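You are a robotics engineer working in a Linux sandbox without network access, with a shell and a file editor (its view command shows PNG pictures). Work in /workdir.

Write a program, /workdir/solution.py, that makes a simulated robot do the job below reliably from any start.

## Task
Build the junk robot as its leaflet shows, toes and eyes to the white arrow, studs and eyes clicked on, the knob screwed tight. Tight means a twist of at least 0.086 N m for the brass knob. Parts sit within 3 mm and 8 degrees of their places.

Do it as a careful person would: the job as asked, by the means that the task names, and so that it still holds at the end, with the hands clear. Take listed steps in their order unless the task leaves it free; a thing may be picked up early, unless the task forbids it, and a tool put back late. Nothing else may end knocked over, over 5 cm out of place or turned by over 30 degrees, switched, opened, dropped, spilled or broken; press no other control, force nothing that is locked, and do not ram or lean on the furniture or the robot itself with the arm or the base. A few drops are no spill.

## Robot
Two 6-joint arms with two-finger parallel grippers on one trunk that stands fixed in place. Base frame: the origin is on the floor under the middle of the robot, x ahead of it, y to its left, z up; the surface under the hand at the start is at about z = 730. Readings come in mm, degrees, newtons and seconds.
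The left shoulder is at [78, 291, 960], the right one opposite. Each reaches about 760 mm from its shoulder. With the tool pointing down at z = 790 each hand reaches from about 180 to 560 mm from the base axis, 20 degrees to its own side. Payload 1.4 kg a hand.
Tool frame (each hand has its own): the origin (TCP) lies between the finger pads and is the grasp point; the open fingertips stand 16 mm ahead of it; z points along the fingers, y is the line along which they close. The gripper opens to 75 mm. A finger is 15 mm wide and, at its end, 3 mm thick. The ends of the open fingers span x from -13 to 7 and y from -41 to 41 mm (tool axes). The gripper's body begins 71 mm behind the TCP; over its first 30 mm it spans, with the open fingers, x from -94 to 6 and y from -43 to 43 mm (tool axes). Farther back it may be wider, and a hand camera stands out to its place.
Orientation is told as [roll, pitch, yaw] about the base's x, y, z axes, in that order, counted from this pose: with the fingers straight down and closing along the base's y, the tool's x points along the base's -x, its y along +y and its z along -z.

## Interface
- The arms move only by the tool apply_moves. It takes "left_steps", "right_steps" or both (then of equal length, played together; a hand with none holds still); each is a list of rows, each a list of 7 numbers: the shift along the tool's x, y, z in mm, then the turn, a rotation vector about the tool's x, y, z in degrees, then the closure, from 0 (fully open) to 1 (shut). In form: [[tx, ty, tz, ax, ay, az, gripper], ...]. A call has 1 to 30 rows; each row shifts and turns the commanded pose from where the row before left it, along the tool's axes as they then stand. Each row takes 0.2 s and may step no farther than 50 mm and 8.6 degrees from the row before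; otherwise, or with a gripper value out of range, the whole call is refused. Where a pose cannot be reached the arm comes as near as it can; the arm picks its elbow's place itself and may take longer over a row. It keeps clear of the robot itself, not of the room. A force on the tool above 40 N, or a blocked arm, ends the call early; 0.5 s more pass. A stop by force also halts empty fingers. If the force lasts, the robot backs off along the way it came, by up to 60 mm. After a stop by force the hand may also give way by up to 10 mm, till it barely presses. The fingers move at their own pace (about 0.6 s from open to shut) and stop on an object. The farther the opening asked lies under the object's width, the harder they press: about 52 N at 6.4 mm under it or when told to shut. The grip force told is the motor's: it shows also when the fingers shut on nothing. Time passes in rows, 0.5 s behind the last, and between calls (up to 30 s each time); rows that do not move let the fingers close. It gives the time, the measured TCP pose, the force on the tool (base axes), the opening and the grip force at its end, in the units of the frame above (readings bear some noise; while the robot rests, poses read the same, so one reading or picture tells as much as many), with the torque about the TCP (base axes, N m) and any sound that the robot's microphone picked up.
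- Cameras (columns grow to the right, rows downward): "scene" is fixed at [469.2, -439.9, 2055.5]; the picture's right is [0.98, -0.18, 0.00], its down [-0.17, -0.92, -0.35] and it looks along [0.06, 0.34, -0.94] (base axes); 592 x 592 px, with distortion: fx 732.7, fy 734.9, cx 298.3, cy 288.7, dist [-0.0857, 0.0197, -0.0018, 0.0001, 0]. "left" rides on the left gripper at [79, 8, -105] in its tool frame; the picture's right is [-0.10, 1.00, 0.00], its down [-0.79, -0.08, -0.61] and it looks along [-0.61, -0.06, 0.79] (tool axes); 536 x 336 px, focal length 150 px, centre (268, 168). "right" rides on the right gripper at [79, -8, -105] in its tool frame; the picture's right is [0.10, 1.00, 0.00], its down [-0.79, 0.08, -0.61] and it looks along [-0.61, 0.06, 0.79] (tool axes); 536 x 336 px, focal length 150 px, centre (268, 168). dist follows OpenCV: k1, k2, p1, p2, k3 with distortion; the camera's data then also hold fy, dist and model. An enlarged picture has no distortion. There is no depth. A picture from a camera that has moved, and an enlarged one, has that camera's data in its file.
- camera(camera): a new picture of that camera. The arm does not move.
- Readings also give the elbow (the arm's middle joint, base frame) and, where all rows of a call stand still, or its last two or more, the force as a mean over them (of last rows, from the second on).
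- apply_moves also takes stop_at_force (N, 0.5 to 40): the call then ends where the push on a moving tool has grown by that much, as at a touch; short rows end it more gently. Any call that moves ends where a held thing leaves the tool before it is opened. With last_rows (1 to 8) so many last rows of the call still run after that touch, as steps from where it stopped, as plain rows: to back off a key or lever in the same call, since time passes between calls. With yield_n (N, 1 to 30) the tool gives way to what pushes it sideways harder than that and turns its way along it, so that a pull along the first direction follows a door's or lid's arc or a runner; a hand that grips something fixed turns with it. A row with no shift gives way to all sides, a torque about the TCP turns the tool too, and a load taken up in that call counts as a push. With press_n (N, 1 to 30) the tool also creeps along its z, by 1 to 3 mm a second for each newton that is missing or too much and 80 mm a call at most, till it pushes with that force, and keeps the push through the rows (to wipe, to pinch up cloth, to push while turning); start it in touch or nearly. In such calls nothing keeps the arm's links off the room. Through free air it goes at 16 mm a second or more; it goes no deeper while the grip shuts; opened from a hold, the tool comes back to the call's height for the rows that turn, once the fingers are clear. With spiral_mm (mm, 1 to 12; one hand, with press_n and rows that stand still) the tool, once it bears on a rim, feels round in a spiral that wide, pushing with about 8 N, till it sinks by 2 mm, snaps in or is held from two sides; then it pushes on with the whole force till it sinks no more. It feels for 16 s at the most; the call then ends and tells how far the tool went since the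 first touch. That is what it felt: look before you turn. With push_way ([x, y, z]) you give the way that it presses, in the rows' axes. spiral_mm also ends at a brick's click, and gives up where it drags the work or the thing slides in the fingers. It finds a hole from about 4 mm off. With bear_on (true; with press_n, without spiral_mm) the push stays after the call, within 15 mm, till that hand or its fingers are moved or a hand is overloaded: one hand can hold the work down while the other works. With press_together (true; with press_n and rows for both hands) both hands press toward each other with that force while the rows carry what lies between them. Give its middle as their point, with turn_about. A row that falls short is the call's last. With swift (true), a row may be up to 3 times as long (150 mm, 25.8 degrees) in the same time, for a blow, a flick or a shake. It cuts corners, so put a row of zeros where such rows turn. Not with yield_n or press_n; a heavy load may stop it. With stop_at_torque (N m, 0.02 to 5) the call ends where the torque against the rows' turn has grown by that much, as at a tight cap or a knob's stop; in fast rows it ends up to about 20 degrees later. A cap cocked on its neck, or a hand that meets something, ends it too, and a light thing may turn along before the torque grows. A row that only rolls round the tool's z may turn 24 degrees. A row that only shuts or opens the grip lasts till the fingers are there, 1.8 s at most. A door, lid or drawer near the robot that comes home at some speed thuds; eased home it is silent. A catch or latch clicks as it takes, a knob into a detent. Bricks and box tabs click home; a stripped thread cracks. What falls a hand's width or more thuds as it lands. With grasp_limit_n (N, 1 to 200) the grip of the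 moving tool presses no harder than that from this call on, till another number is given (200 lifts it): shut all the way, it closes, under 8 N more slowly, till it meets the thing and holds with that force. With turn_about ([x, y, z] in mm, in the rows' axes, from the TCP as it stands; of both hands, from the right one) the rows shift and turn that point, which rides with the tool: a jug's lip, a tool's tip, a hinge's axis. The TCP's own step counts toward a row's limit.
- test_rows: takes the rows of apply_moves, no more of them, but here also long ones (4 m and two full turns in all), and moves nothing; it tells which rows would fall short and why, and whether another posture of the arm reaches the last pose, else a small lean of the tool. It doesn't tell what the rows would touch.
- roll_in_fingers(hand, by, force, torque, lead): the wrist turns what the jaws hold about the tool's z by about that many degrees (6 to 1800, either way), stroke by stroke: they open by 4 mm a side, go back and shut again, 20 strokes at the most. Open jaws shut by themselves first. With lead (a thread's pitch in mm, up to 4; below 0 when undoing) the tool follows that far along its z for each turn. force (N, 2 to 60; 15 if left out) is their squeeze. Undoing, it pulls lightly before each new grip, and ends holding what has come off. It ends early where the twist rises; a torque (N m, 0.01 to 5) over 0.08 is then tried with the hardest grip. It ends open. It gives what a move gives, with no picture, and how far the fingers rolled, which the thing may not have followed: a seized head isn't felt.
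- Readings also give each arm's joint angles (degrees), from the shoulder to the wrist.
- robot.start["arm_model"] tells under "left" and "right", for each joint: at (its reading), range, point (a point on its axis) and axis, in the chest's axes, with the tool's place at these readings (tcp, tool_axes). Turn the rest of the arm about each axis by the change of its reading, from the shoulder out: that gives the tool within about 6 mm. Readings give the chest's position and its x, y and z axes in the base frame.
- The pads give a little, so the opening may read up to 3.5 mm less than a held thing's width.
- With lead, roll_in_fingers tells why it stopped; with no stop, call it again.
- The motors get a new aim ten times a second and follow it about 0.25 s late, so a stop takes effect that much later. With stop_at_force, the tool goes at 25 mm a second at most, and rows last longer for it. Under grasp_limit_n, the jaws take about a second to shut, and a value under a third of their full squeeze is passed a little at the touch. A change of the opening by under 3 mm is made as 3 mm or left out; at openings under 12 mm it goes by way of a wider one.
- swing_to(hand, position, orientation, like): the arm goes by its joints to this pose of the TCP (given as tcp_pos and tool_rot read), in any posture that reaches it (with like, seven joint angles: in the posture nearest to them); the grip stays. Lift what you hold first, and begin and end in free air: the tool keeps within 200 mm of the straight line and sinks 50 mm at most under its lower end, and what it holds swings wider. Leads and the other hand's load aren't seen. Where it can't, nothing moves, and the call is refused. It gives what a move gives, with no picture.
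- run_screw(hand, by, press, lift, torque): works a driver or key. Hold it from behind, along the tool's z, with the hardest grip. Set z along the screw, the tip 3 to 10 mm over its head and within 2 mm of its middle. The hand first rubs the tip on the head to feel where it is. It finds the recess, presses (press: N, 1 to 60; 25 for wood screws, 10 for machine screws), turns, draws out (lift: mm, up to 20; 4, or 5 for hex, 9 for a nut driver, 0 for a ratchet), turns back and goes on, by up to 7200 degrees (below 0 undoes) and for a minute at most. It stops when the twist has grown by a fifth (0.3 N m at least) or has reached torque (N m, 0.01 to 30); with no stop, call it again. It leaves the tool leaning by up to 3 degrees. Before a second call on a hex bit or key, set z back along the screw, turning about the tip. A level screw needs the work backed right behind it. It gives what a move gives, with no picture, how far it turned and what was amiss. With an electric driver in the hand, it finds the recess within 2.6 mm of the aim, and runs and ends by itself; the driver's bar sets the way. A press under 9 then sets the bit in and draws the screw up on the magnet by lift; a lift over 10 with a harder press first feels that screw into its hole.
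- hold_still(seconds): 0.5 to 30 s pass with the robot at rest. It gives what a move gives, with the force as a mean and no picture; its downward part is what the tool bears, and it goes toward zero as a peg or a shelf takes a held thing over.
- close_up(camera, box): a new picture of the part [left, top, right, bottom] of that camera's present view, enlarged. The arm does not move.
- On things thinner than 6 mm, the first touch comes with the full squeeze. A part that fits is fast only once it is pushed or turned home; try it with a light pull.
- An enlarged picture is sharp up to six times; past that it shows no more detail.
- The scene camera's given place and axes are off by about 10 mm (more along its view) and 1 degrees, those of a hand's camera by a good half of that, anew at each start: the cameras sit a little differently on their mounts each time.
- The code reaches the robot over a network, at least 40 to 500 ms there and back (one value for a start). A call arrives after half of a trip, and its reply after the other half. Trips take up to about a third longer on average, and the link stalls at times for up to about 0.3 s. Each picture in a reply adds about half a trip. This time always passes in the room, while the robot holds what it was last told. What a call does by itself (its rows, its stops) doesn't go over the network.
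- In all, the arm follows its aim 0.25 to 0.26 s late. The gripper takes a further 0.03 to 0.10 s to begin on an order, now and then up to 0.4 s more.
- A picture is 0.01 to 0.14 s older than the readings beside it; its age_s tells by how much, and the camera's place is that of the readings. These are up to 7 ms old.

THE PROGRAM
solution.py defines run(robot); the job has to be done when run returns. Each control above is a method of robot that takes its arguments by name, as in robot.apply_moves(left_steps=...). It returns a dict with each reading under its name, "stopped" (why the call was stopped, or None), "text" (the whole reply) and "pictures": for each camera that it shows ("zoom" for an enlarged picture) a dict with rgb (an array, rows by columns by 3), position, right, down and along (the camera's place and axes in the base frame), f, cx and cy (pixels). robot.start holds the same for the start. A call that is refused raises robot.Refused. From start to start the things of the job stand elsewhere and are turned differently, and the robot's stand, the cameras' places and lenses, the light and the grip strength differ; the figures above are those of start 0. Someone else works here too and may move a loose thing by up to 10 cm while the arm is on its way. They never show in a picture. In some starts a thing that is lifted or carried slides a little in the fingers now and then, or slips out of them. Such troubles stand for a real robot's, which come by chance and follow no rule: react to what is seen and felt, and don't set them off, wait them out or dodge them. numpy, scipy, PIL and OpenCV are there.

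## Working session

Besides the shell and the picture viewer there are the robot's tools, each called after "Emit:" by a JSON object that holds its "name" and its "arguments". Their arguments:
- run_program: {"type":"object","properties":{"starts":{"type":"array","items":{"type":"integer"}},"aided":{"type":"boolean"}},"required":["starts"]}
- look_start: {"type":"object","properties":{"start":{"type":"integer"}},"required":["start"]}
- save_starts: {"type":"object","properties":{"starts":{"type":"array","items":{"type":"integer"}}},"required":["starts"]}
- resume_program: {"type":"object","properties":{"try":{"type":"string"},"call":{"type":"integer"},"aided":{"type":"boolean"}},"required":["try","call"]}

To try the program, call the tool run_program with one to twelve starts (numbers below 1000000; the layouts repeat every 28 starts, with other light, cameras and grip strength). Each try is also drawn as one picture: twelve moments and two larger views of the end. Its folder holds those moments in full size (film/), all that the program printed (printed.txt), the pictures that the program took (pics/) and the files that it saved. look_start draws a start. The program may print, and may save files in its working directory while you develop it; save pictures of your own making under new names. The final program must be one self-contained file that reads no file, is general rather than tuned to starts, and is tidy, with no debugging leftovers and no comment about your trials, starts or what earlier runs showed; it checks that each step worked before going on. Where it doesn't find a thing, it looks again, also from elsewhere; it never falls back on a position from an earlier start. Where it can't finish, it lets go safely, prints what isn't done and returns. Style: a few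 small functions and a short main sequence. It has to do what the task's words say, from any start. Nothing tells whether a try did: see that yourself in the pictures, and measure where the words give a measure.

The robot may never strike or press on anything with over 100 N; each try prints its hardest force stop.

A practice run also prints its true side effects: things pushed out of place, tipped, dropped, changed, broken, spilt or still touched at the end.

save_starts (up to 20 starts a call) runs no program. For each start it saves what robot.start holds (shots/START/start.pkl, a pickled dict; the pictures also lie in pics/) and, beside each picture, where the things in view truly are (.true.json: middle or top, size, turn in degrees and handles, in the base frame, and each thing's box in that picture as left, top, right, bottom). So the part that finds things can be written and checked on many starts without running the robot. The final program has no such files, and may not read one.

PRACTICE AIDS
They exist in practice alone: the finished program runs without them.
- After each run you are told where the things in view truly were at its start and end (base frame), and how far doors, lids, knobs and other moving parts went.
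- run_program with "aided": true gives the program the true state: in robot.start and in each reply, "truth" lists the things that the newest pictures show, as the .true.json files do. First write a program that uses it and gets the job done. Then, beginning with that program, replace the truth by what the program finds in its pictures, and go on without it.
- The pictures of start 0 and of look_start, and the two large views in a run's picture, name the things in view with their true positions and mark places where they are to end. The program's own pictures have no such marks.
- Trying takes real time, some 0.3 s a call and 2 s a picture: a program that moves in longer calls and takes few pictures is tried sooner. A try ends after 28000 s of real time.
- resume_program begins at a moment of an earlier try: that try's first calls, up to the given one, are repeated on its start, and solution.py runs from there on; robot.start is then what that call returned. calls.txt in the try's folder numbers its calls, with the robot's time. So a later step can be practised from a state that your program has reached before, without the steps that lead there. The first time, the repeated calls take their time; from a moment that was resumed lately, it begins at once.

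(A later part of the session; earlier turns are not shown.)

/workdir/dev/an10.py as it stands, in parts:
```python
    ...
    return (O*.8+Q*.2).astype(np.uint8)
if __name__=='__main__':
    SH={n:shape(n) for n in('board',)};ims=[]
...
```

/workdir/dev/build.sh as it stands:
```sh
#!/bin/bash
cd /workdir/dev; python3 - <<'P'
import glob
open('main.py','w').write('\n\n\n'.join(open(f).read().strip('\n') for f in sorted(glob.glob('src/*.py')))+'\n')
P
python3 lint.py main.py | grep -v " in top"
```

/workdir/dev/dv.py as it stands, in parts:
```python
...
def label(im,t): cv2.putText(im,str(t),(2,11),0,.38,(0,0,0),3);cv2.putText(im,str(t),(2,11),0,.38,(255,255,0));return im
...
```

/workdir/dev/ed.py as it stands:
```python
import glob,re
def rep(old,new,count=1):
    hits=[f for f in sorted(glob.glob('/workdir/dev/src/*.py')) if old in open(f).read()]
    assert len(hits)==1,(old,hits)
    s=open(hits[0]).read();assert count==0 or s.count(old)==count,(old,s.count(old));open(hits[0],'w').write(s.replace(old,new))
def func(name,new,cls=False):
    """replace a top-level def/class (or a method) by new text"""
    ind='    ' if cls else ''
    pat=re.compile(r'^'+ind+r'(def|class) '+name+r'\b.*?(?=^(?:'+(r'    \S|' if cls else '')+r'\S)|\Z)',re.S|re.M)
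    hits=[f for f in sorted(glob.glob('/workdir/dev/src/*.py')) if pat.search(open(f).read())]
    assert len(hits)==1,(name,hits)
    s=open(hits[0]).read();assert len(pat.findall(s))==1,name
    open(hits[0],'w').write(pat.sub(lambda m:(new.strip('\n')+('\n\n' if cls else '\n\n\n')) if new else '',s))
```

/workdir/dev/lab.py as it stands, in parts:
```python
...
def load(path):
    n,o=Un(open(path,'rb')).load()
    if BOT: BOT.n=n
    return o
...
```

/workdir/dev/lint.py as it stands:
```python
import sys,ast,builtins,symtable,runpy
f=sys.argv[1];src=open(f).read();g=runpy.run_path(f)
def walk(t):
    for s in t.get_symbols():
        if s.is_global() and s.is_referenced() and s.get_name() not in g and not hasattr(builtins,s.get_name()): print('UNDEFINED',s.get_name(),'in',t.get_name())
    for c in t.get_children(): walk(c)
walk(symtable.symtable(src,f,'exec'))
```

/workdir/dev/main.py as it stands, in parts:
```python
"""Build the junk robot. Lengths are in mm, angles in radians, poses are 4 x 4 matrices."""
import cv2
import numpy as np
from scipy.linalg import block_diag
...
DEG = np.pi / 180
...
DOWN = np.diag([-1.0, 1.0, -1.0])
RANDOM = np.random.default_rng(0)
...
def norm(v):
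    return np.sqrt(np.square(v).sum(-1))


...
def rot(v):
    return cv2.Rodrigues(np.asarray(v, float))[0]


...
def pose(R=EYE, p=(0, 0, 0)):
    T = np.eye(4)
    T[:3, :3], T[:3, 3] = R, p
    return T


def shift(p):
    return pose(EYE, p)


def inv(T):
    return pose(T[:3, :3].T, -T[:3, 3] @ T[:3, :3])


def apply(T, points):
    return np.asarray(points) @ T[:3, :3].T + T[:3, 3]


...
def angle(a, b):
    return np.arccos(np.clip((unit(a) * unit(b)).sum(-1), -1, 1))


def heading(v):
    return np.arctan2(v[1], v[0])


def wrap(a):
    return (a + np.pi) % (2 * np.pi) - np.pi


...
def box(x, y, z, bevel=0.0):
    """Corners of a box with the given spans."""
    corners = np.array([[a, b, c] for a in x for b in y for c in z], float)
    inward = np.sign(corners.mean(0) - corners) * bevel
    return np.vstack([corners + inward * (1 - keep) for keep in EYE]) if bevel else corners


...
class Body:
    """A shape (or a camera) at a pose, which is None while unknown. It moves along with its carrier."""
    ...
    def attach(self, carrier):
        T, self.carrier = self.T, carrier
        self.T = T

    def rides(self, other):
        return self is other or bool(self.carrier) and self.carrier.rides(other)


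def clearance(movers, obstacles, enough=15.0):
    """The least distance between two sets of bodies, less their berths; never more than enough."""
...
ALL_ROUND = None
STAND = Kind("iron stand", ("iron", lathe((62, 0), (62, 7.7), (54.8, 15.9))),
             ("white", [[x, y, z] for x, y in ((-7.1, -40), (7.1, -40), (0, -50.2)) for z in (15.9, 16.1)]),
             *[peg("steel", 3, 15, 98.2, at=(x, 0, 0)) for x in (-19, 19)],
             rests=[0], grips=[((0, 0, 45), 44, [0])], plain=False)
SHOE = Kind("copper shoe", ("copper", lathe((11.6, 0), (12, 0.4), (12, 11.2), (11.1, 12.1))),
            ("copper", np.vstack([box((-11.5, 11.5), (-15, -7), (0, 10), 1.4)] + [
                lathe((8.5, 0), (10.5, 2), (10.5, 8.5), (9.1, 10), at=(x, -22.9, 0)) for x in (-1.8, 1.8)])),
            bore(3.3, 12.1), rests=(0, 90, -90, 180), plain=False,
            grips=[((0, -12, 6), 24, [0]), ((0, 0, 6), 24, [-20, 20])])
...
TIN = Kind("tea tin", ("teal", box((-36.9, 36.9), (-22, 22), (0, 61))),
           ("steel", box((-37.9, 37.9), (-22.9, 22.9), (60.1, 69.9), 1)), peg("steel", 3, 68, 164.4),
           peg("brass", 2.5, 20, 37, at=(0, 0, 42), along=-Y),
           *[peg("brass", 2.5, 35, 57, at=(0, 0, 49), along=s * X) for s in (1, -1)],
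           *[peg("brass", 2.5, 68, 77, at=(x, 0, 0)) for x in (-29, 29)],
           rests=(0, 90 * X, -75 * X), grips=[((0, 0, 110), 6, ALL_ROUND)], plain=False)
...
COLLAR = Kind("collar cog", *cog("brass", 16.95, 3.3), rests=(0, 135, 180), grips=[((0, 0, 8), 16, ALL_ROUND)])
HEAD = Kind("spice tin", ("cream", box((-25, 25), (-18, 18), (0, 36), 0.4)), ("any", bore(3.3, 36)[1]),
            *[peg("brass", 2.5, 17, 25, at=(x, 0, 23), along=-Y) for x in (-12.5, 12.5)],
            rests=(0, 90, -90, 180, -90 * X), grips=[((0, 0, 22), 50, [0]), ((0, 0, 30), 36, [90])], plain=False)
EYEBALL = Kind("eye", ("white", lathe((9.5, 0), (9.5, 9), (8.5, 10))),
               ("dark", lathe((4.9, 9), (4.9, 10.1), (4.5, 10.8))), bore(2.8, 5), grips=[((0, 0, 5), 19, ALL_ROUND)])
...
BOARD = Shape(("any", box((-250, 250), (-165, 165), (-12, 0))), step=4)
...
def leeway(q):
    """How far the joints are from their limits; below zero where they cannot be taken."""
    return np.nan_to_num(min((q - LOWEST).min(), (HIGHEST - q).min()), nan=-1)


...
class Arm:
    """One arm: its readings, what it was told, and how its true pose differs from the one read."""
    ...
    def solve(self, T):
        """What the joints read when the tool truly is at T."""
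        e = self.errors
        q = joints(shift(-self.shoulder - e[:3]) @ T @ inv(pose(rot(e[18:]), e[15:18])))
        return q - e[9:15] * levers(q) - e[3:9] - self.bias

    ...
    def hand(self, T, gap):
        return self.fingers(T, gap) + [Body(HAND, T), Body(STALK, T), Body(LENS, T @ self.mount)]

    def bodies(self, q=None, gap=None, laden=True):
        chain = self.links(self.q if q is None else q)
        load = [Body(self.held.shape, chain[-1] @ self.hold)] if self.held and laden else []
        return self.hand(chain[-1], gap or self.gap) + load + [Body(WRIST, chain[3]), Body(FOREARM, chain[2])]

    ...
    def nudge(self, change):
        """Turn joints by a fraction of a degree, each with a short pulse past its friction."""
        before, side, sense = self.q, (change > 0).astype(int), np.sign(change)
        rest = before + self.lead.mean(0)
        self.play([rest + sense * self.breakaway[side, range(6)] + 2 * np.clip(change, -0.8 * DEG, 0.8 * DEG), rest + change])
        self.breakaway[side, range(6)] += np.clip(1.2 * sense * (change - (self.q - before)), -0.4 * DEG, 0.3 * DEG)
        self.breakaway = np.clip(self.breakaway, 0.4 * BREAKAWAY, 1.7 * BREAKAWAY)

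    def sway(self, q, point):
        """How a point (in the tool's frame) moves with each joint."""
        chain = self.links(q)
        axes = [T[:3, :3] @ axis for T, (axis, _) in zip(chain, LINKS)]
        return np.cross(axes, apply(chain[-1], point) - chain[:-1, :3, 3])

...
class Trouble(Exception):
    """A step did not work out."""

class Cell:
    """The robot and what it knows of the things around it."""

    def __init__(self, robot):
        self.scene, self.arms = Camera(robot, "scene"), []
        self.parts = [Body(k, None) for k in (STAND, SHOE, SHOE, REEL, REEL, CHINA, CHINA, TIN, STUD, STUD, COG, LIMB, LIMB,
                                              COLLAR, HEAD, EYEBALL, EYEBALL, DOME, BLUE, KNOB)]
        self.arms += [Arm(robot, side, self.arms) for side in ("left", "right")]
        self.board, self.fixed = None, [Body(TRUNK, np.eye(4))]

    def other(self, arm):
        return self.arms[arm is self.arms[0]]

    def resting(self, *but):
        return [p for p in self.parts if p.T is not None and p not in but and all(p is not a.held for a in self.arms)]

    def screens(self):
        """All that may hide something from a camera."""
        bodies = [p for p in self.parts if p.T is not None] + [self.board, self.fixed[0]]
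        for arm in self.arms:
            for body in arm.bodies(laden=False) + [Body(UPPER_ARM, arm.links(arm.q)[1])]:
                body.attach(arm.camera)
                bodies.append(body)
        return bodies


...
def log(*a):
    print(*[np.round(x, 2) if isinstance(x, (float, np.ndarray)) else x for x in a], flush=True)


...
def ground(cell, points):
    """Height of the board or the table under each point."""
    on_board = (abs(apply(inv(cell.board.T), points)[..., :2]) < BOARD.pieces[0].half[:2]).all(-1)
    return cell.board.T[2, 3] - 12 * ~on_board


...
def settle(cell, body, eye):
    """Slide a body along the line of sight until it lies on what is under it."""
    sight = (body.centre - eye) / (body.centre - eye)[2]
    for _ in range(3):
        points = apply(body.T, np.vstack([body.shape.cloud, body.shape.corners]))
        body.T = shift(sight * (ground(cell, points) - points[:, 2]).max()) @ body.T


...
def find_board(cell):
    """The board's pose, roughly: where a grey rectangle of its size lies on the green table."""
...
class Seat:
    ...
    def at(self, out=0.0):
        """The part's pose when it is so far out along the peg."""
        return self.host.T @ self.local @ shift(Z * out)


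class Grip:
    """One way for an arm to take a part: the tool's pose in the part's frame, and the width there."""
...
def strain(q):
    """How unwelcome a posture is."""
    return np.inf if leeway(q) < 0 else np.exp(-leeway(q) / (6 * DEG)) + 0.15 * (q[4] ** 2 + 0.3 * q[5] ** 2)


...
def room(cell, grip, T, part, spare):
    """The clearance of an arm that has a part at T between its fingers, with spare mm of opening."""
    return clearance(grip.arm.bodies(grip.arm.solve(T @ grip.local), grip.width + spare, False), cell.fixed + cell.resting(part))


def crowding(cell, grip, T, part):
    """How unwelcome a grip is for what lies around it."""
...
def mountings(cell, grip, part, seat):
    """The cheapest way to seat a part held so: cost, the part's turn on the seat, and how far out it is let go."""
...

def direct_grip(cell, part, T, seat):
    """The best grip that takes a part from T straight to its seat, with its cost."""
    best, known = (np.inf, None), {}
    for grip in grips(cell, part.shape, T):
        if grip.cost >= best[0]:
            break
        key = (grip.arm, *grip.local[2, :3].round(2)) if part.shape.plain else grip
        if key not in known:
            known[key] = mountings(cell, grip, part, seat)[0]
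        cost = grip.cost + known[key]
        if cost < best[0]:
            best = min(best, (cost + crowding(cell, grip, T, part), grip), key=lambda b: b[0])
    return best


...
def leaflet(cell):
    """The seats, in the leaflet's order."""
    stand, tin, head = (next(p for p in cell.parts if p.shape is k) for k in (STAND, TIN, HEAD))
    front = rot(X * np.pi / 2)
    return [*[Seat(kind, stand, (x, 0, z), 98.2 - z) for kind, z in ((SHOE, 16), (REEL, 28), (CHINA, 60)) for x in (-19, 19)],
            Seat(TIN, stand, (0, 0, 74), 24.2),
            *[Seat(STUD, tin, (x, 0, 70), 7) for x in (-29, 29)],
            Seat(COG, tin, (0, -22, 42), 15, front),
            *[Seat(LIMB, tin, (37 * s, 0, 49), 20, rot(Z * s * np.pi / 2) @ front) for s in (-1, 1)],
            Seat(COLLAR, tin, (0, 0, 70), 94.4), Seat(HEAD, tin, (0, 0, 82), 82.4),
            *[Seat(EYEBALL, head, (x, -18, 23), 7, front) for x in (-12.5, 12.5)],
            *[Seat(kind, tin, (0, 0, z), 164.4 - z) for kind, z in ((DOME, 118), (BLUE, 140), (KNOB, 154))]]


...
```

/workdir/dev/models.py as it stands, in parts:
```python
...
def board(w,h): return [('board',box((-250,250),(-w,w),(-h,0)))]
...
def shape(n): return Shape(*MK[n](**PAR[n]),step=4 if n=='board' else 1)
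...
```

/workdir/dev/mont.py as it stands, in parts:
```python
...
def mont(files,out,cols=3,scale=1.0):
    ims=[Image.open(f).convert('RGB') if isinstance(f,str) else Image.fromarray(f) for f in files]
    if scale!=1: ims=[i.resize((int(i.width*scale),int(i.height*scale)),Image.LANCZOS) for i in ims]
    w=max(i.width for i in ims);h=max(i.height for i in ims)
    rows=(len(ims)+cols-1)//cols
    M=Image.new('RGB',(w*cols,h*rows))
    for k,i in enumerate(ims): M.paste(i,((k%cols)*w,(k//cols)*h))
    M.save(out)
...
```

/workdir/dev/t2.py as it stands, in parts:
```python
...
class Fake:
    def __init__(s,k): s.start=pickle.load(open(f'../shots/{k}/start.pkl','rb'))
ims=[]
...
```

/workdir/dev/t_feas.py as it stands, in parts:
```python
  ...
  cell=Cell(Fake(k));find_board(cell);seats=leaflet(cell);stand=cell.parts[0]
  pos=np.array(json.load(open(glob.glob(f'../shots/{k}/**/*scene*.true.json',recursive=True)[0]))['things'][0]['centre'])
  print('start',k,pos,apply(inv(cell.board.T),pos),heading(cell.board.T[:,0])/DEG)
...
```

```bash
cd /workdir/dev; python3 - <<'E'
from ed import *
rep('''rests=[0], grips=[((0, 0, 45), 44, [0])], plain=False)''','''rests=[0], grips=[((0, 0, 28), 44, [0]), ((0, 0, 139), 45.8, [90])], plain=False)''')
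rep('''        self.arms += [Arm(''','''        self.stand, self.tin, self.head = (next(p for p in self.parts if p.shape is k) for k in (STAND, TIN, HEAD))
        self.arms += [Arm(''')
rep('''    stand, tin, head = (next(p for p in cell.parts if p.shape is k) for k in (STAND, TIN, HEAD))
    front = rot(X * np.pi / 2)
''','''    stand, tin, head, front = cell.stand, cell.tin, cell.head, rot(X * np.pi / 2)
''')
func('grips','''
def tool_on(point, bearing, lean):
    """The tool's pose, in a part's frame, for taking it at a point."""
    R = rot(Z * (bearing + 90) * DEG) @ rot(-Y * lean * DEG) @ DOWN
    return pose(R, point - R @ [3 * -R[2, 0] - 0.5, 0, 11 if point[2] < 15 else 4])


def grips(cell, kind, T):
    """The reachable grips on a part that lies at T, the handiest first."""
    found = []
    level = heading(T[2, :2]) / DEG + 90
    for point, width, bearings in [kind.grips[cell.tin.rides(cell.stand)]] if kind is STAND else kind.grips:
        tips = box((-7, 6), (-width / 2 - 8, width / 2 + 8), (16,))
        for bearing in level + np.arange(0, 360, 15) if bearings is ALL_ROUND else np.r_[bearings, np.add(bearings, 180)]:
            for lean in np.arange(-180, 180, 7.5):
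                tool = T @ tool_on(point, bearing, lean)
                if abs(tool[2, 1]) > 0.55:
                    break
                if tool[2, 2] > -0.5:
                    continue
                ends = apply(tool, tips)
                lift = max(0, (ground(cell, ends) + 1.8 - ends[:, 2]).max())
                tool = shift(Z * lift) @ tool
                for arm in cell.arms:
                    cost = strain(arm.solve(tool)) + 1.2 * (1 + tool[2, 2]) + 0.1 * lift + abs(tool[2, 1])
                    if lift < 5 and cost < np.inf and leeway(arm.solve(shift(Z * 30) @ tool)) > 0:
                        found.append(Grip(arm, inv(T) @ tool, width, cost))
    return sorted(found, key=lambda g: g.cost)
''')
func('direct_grip','''
def direct_grip(cell, part, T, seat, known, limit=6.0):
    """The best grip that takes a part from T straight to its seat, with its cost; known keeps the mountings' costs."""
    best = limit, None
    for grip in grips(cell, part.shape, T):
        if grip.cost + min(known.values(), default=0) * (len(known) > 12) >= best[0]:
            break
        key = (grip.arm, grip.width, *grip.local[2 * part.shape.plain:3, :3].round(2).ravel())
        if key not in known:
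            known[key] = mountings(cell, grip, part, seat)[0]
        cost = grip.cost + known[key]
        if cost < best[0]:
            best = min(best, (cost + crowding(cell, grip, T, part), grip), key=lambda b: b[0])
    return best


def layings(cell, part, holds, seat):
    """Free places on the board where one of these grips can lay a part, the most promising first."""
    kind, trials = part.shape, []
    for _ in range(1500 * bool(holds)):
        grip, rest = holds[RANDOM.integers(len(holds))], kind.rests[RANDOM.integers(len(kind.rests)) * RANDOM.integers(2)]
        rest = rot(Y * np.pi * RANDOM.integers(1 + kind.ends_alike)) @ rest
        place = apply(cell.board.T, [*RANDOM.uniform(-1, 1, 2) * (BOARD.pieces[0].half[:2] - min(kind.radius, 45) - 8), 0])
        R = rot(Z * RANDOM.uniform(0, 2 * np.pi)) @ rest
        T = pose(R, place - R @ kind.centre * [1, 1, 0] - Z * (kind.corners @ R[2]).min())
        tilt = np.arccos(min(abs(R[2, 2]) if kind.ends_alike else max(R[2, 2], -1), 1))
        askew = angle(R[:, 0], seat.at()[:3, 0]) * (kind in (SHOE, HEAD))
        far = sum(norm(place - arm.shoulder) for arm in cell.arms) / 500
        cost = grip.cost + strain(grip.arm.solve(T @ grip.local)) + strain(grip.arm.solve(shift(Z * 30) @ T @ grip.local)) / 2
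        trials.append((cost + 2 * tilt + askew + far + RANDOM.random() / 2, grip, T))
    for cost, grip, T in sorted(trials, key=lambda t: t[0]):
        if cost < np.inf and clearance([Body(kind, T)], cell.resting(part)) > 14 and room(cell, grip, shift(Z * 5) @ T, part, 16) > 3:
            yield cost, grip, T


def next_move(cell, seat):
    """Which part to take, by which grip, and where to lay it for a new grip (None: straight to the seat)."""
    known, loose = {}, [p for p in cell.resting() if p.shape is seat.kind and not p.carrier]
    cost, grip, part = min([(*direct_grip(cell, p, p.T, seat, known), p) for p in loose], key=lambda c: c[0])
    moves = [(cost - part.regrips, part, grip, None)] if grip else []
    for part in loose if cost - part.regrips > 2.2 else ():
        holds = []
        for grip in grips(cell, part.shape, part.T):
            grip.cost += crowding(cell, grip, part.T, part) if len(holds) < 24 else np.inf
            holds += [grip] * int(grip.cost < np.inf)
        for effort, grip, T in islice(layings(cell, part, holds, seat), 8):
            moves.append((effort / 3 + direct_grip(cell, part, T, seat, known)[0], part, grip, T))
    if not moves:
        raise Trouble(f"no grip on the {seat.kind.name}")
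    log("  plan", cost, min(m[0] for m in moves))
    return min(moves, key=lambda m: m[0])[1:]


def best_turn(cell, seat):
    """By how much to turn the stand so that an arm works well at a seat."""
    stand, start, best = cell.stand, cell.stand.T, (np.inf, 0)
    point, width, bearings = seat.kind.grips[0]
    samples = [Grip(arm, tool_on(np.add(point, Z), bearing + back, lean), width, 0) for arm in cell.arms for lean in (30, 42)
               for bearing in bearings or [0] for back in (0, 180)[:1 + bool(bearings)]]
    for turn in sorted(np.arange(-180, 180, 12) * DEG, key=abs):
        bother = 0.6 * (turn != 0) + 0.3 * abs(turn)
        if bother + 0.3 < best[0]:
            stand.T = start @ pose(rot(Z * turn))
            costs = sorted(min(mountings(cell, grip, None, seat)[0], 3) for grip in samples)
            best = min(best, (bother + 0.7 * costs[0] + 0.3 * costs[1 + seat.kind.ends_alike], turn))
    stand.T = start
    log("  best turn", best[0], best[1] / DEG)
    return best[1]


def turning_grip(cell, wanted):
    """The grip that turns the stand most of the wanted way, and how far that is."""
    stand, start, trials = cell.stand, cell.stand.T, []
    for grip in grips(cell, STAND, start):
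        for turn in np.linspace(0, wanted, int(abs(wanted) / (12 * DEG)) + 2):
            stand.T = start @ pose(rot(Z * turn))
            cost = strain(grip.arm.solve(stand.T @ grip.local))
            if cost == np.inf or crowding(cell, grip, stand.T, stand) == np.inf:
                break
            trials += [(grip.cost + cost + 2 * abs(wanted - turn), grip, turn)] * int(turn != 0)
    stand.T = start
    if not trials:
        raise Trouble("no grip that turns the stand")
    return min(trials, key=lambda t: t[0])[1:]
''')
rep('import cv2\n','from itertools import islice\n\nimport cv2\n')
rep('''        self.parts = [Body(k, None) for k in''','''        self.parts = [Part(k) for k in''')
rep('''                                              COLLAR, HEAD, EYEBALL''','''                                        COLLAR, HEAD, EYEBALL''')
rep('''class Cell:''','''class Part(Body):
    """One of the things of the job, with the other poses that the pictures leave open for it."""

    def __init__(self, kind):
        super().__init__(kind, None)
        self.regrips, self.doubts = 0, []


class Cell:''')
func('trim','''
    def trim(self, goal, points, axis, across, along):
        """Nudge the tool until points (in the tool's frame) are where the goal has them, within the two tolerances."""
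        W = ((EYE - np.outer(axis, axis)) / across + np.outer(axis, axis) / along) / np.sqrt(len(points))
        wrist = [3, 4, 5][:1 + len(points)]
        for n in range(14):
            miss = ((apply(goal, points) - apply(self.T, points)) @ W).ravel()
            if norm(miss) < 1:
                log("  trim", n, np.linalg.solve(W, miss[:3]))
                return True
            J, choices = np.hstack([self.sway(self.q, point) @ W for point in points]), []
            for used, price in ((wrist, 0), (wrist + [0], 0.3), (wrist + [1], 0.6), (wrist + [2], 0.6)):
                change = np.zeros(6)
                change[used] = np.linalg.solve(J[used] @ J[used].T + 200 * np.eye(len(used)), J[used] @ miss)
                choices.append((norm(change @ J - miss) ** 2 + 800 * change @ change + price, change))
            change = min(choices, key=lambda c: c[0])[1]
            self.nudge(change * (norm(J) * abs(change) > 0.4))
        log("  trim failed", np.linalg.solve(W, miss[:3]))
        return False
''',cls=True)
E
./build.sh; cat > t_plan.py <<'E'
from lab import *
class Fake:
    def __init__(s,k): s.start=pickle.load(open(f'../shots/{k}/start.pkl','rb'))
LOG=[];main.log=lambda *a:LOG.append(a)
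def world(k):
  cell=Cell(Fake(k));find_board(cell)
  for t in json.load(open(glob.glob(f'../shots/{k}/**/*scene*.true.json',recursive=True)[0]))['things']:
    p=next(p for p in cell.parts if p.T is None and p.shape.name==t['name'].replace(' cotton',''));R=rot(Z*t['yaw']*DEG);c=np.array(t['centre'])
    if p.shape is not HEAD:
        l=apply(inv(cell.board.T),c);n=(abs(l[:2])-[250,165]).argmax();R=rot(np.cross(Z,cell.board.T[:3,n]*np.sign(l[n]))*t['tilt']*DEG)@R
    p.T=pose(R,c-R@p.shape.centre);settle(cell,p,c+Z*1000)
  for p in cell.parts:
    while p.T is None:
        T=cell.board.T@shift(RANDOM.uniform([-235,-150,0],[235,150,0]))
        if clearance([Body(p.shape,T)],cell.resting())>14: p.T=T
  return cell
if __name__=='__main__':
 for k in eval(sys.argv[1]):
  cell=world(k);st=cell.stand;t0=time.process_time();print('start',k,end=': ')
  def turn(w):
    while abs(w)>.05:
        g,t=turning_grip(cell,w);st.T=st.T@pose(rot(Z*t));w-=t;print(f'<{g.arm.side[0]}{t/DEG:.0f}>',end='')
  w=wrap(heading(cell.arms[1].shoulder-st.centre)-heading(-st.T[:,1]));turn(w*(abs(w)>.3))
  for s in leaflet(cell):
    print(s.kind.name.split()[-1],end='')
    try:
      if s.kind in(SHOE,HEAD) or s.local[2,2]<.5: turn(best_turn(cell,s))
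      for n in range(5):
        part,g,T=next_move(cell,s);print(f'[{g.arm.side[0]}{angle(g.local[:3,2],-Z)/DEG*np.sign(-g.local[2,0]):.0f}',end=']' if T is not None else f' {LOG[-1][1]:.1f}]')
        if T is None: break
        part.T=T;part.regrips+=1
      else: print('FAIL',end='')
    except Trouble as e: print('FAIL',e,end='');part=next(p for p in cell.parts if p.shape is s.kind and not p.carrier)
    part.T=s.at();part.attach(s.host);print(end=' ',flush=True)
  print('cpu %.0f'%(time.process_time()-t0))
E
(python3 t_plan.py "[0,1,2,3]" > ../tmp/o1 2>&1 & python3 t_plan.py "[4,5,6,9]" > ../tmp/o2 2>&1; wait); cat ../tmp/o1 ../tmp/o2
```

```text
start 0: shoe[l-8 1.2] shoe[l0][r15][r8][r0]FAIL no grip on the copper shoe reel[l23 0.3] reel[r38 0.5] bead[l-157 0.5] bead[l30 0.5] tin[l15][l0][l8][l8]FAIL no grip on the tea tin stud[l23 0.5] stud[r38 0.8] cog[l45 1.0] arm[r38 1.0] arm<l-24>FAIL no grip on the spring arm cog[l38 0.5] tinFAIL no grip on the spice tin eye<l24>[l30 1.0] eye[l38 1.1] dome[l38 0.7] bead[l38 0.6] knob[r45 0.6] cpu 22
start 1: shoe[l23 0.8] shoe[l23 2.2] reel[l8 0.2] reel[l15 0.2] bead[l8 0.3] bead[l23 0.4] tin[l0][l0][l0][l0][l-8 1.0] stud[l15 0.4] stud[r38 0.7] cogFAIL no grip on the red cog arm<l12>[r45][l0][l0][r8]FAIL no grip on the spring arm arm<l-24>[r45][l0][l-8][r0]FAIL no grip on the spring arm cog[l38 0.4] tin[r45 0.7] eye[l-23 1.4] eye[l30 1.5] dome[l23 0.5] bead[l38 0.2] knob[l30 0.2] cpu 32
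start 2: shoe[r0][l0][r15][l8][r23]FAIL shoe[r0][l0 0.9] reel[l8 0.3] reel[r30 0.3] bead[l8 0.3] bead[l8 0.3] tin[l8 1.0] stud[l15 0.5] stud[r38 0.7] cog[l45 1.0] arm<l12>[r38][r8][r0][l0]FAIL no grip on the spring arm arm<l-24>FAIL no grip on the spring arm cog[l38 0.5] tin[r45 0.6] eye[l-23 1.5] eye[l38 1.6] dome[l23 0.5] bead[l23 0.3] knob[l38 0.4] cpu 26
start 3: shoe[r23][l-8][r15][l0 1.0] shoe[l-15 0.9] reel[l15 0.2] reel[l23 0.3] bead[l8 0.3] bead[r45 0.8] tin[l8][l0][l8][l8]FAIL no grip on the tea tin stud[l15 0.4] stud[l-15 0.8] cog[l30 1.2] arm<l24>[r45][r15][l-15 2.3] arm<l-36>FAIL no grip on the spring arm cog[l23 0.3] tinFAIL no grip on the spice tin eye<l24>[l23 0.9] eye[l45 1.8] dome[l23 0.5] bead[l30 0.4] knob[l38 0.5] cpu 34
start 4: <l94>shoe[l23 0.9] shoe[l38 1.5] reel[l8 0.3] reel[l8 0.3] bead[l0 0.3] bead[l30 0.6] tin[l8 0.6] stud[l15 0.4] stud[l-15 0.7] cog[l45 0.9] arm<l12>[l23][l0][l0][l-15][l-8]FAIL arm<l-64><l-32>[r45][l0][l0][l0]FAIL no grip on the spring arm cog[l38 0.5] tin[l53 1.0] eye<l43><l53>[l30 0.8] eye[l38 1.1] dome[l23 0.5] bead[l23 0.5] knob[l38 0.5] cpu 34
start 5: <l-19>Traceback (most recent call last):
  File "/workdir/dev/t_plan.py", line 23, in <module>
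    w=wrap(heading(cell.arms[1].shoulder-st.centre)-heading(-st.T[:,1]));turn(w*(abs(w)>.3))
                                                                         ~~~~^^^^^^^^^^^^^^^
  File "/workdir/dev/t_plan.py", line 22, in turn
    g,t=turning_grip(cell,w);st.T=st.T@pose(rot(Z*t));w-=t;print(f'<{g.arm.side[0]}{t/DEG:.0f}>',end='')
        ~~~~~~~~~~~~^^^^^^^^
  File "/workdir/dev/main.py", line 1288, in turning_grip
    raise Trouble("no grip that turns the stand")
main.Trouble: no grip that turns the stand
```

```bash
cd /workdir/dev; cat > t3.py <<'E'
from t_plan import *
def why(cell,g,T,part):
    own=clearance(g.arm.hand(T@g.local,g.width+12),[Body(part.shape,T)])
    B=g.arm.bodies(g.arm.solve(T@g.local),g.width+12,False)
    w=min([(clearance([a],[b]),SHAPES[id(a.shape)],SHAPES[id(b.shape)]) for a in B for b in cell.fixed+cell.resting(part)])
    return f'{g.arm.side[0]}{angle(g.local[:3,2],-Z)/DEG*np.sign(-g.local[2,0]):.0f} w{g.width} c{g.cost:.1f} own{own:.0f} {w[0]:.1f} {w[1]}-{w[2]}'
if __name__=='__main__':
 for k,kind,n in((0,HEAD,13),(0,LIMB,10),(2,LIMB,10),(5,STAND,0),(0,TIN,6)):
    cell=world(k)
    for s in leaflet(cell)[:n]:
        part=next(p for p in cell.parts if p.shape is s.kind and not p.carrier);part.T=s.at();part.attach(s.host)
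    for p in cell.parts:
      if p.shape is kind:
        G=grips(cell,kind,p.T);print(k,kind.name,p.centre,len(G),' | '.join(why(cell,g,p.T,p) for g in G[:9]))
E
python3 t3.py
```

```text
0 spice tin [660.    7.  760.1] 4 l53 w36 c0.6 own0 5.8 FOREARM-TIN | l60 w36 c0.6 own0 -5.1 LENS-BOARD | r60 w50 c0.6 own6 -16.2 LENS-KNOB | r53 w50 c0.8 own6 -15.3 LENS-KNOB
0 spring arm [553.  -69.  748.1] 31 r15 w17.4 c0.3 own3 2.2 FINGER-BOARD | r15 w17.4 c0.3 own6 2.2 FINGER-BOARD | r15 w17.4 c0.3 own2 2.2 FINGER-BOARD | r23 w17.4 c0.3 own3 2.4 FINGER-BOARD | r23 w17.4 c0.3 own6 2.4 FINGER-BOARD | r23 w17.4 c0.4 own3 2.4 FINGER-BOARD | r30 w17.4 c0.4 own4 2.5 FINGER-BOARD | r30 w17.4 c0.4 own6 2.5 FINGER-BOARD | r30 w16.4 c0.4 own6 -1.2 HAND-TIN
0 spring arm [739.  -52.  748.1] 0 
2 spring arm [607.   14.  748.1] 15 r38 w16.4 c0.5 own6 2.7 FINGER-BOARD | r45 w16.4 c0.6 own6 2.8 FINGER-BOARD | r53 w16.4 c0.7 own6 -5.0 LENS-BOARD | r53 w17.4 c0.7 own6 -5.0 LENS-BOARD | r53 w17.4 c0.7 own4 -5.0 LENS-BOARD | r30 w16.4 c0.8 own6 2.5 FINGER-BOARD | l53 w17.4 c0.8 own4 -5.5 FOREARM-TIN | r60 w16.4 c0.8 own6 -15.0 LENS-BOARD | r60 w17.4 c0.8 own6 -15.0 LENS-BOARD
2 spring arm [629.  -60.  745.2] 3 r45 w17.4 c1.1 own4 -1.1 FINGER-BOARD | r53 w17.4 c1.2 own4 -5.6 LENS-BOARD | l68 w17.4 c1.6 own4 -16.7 LENS-HEAD
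5 iron stand [436.  101.  791.1] 29 l0 w44 c0.1 own-2 15.0 FINGER-BLUE | l8 w44 c0.1 own-1 15.0 FINGER-BLUE | l-8 w44 c0.1 own-2 15.0 FINGER-BLUE | l15 w44 c0.1 own-1 15.0 FINGER-BLUE | l-15 w44 c0.1 own-1 15.0 FINGER-BOARD | l23 w44 c0.2 own-0 15.0 FINGER-BLUE | r30 w44 c0.2 own-0 15.0 FINGER-BLUE | r23 w44 c0.2 own-0 15.0 FINGER-BLUE | l-23 w44 c0.3 own-1 15.0 FINGER-BOARD
0 tea tin [414.  258.  824.2] 205 l8 w6 c0.0 own6 15.0 FINGER-BLUE | l8 w6 c0.0 own6 15.0 FINGER-BLUE | l0 w6 c0.0 own6 15.0 FINGER-BLUE | l0 w6 c0.0 own6 15.0 FINGER-BLUE | l8 w6 c0.0 own6 15.0 FINGER-BLUE | l0 w6 c0.0 own6 15.0 FINGER-BLUE | l0 w6 c0.0 own6 10.3 HAND-SURROUNDS | l8 w6 c0.0 own6 15.0 FINGER-BLUE | l0 w6 c0.0 own6 15.0 FINGER-BLUE
```

```bash
cd /workdir/dev; cat > t4.py <<'E'
from t3 import *
ims=[]
for k in range(14):
    cell=world(k);im=np.full((250,330,3),255,np.uint8);px=lambda P:np.int32(apply(inv(cell.board.T),P)[...,:2]*[.5,-.5]+[160,120])
    cv2.rectangle(im,(35,37),(285,202),(150,150,150))
    for a in cell.arms:
        for r,c in((480,(0,200,0)),(670,(255,0,0))): cv2.circle(im,px(a.shoulder).tolist(),r//2,c)
    for p in cell.parts:
        if p.shape in(KNOB,EYEBALL): continue
        ok=p.shape is STAND or any(clearance(g.arm.bodies(g.arm.solve(p.T@g.local),g.width+12),cell.fixed)>.5 for g in grips(cell,p.shape,p.T))
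        for pc in p.shape.pieces: cv2.fillConvexPoly(im,cv2.convexHull(px(apply(p.T,pc.corners))),(60,60,60) if ok else (255,0,0))
        if not ok: print(k,p.shape.name,[int(norm((apply(p.T,v)-cell.arms[1].shoulder)[:2])) for v in([0,0,6],[0,-63,6])],[int(apply(p.T,v)[2]) for v in([0,0,6],[0,-63,6])])
    ims.append(label(im,k))
mont(ims,'../tmp/a.png',5)
E
python3 t4.py
```

```text
0 spring arm [723, 724] [748, 748]
2 spring arm [635, 602] [749, 741]
3 spring arm [776, 724] [743, 752]
6 spring arm [789, 727] [748, 748]
6 spring arm [769, 742] [740, 753]
8 spring arm [747, 715] [738, 750]
11 copper shoe [369, 354] [741, 739]
12 spring arm [700, 756] [747, 747]
13 spring arm [745, 736] [748, 748]
```

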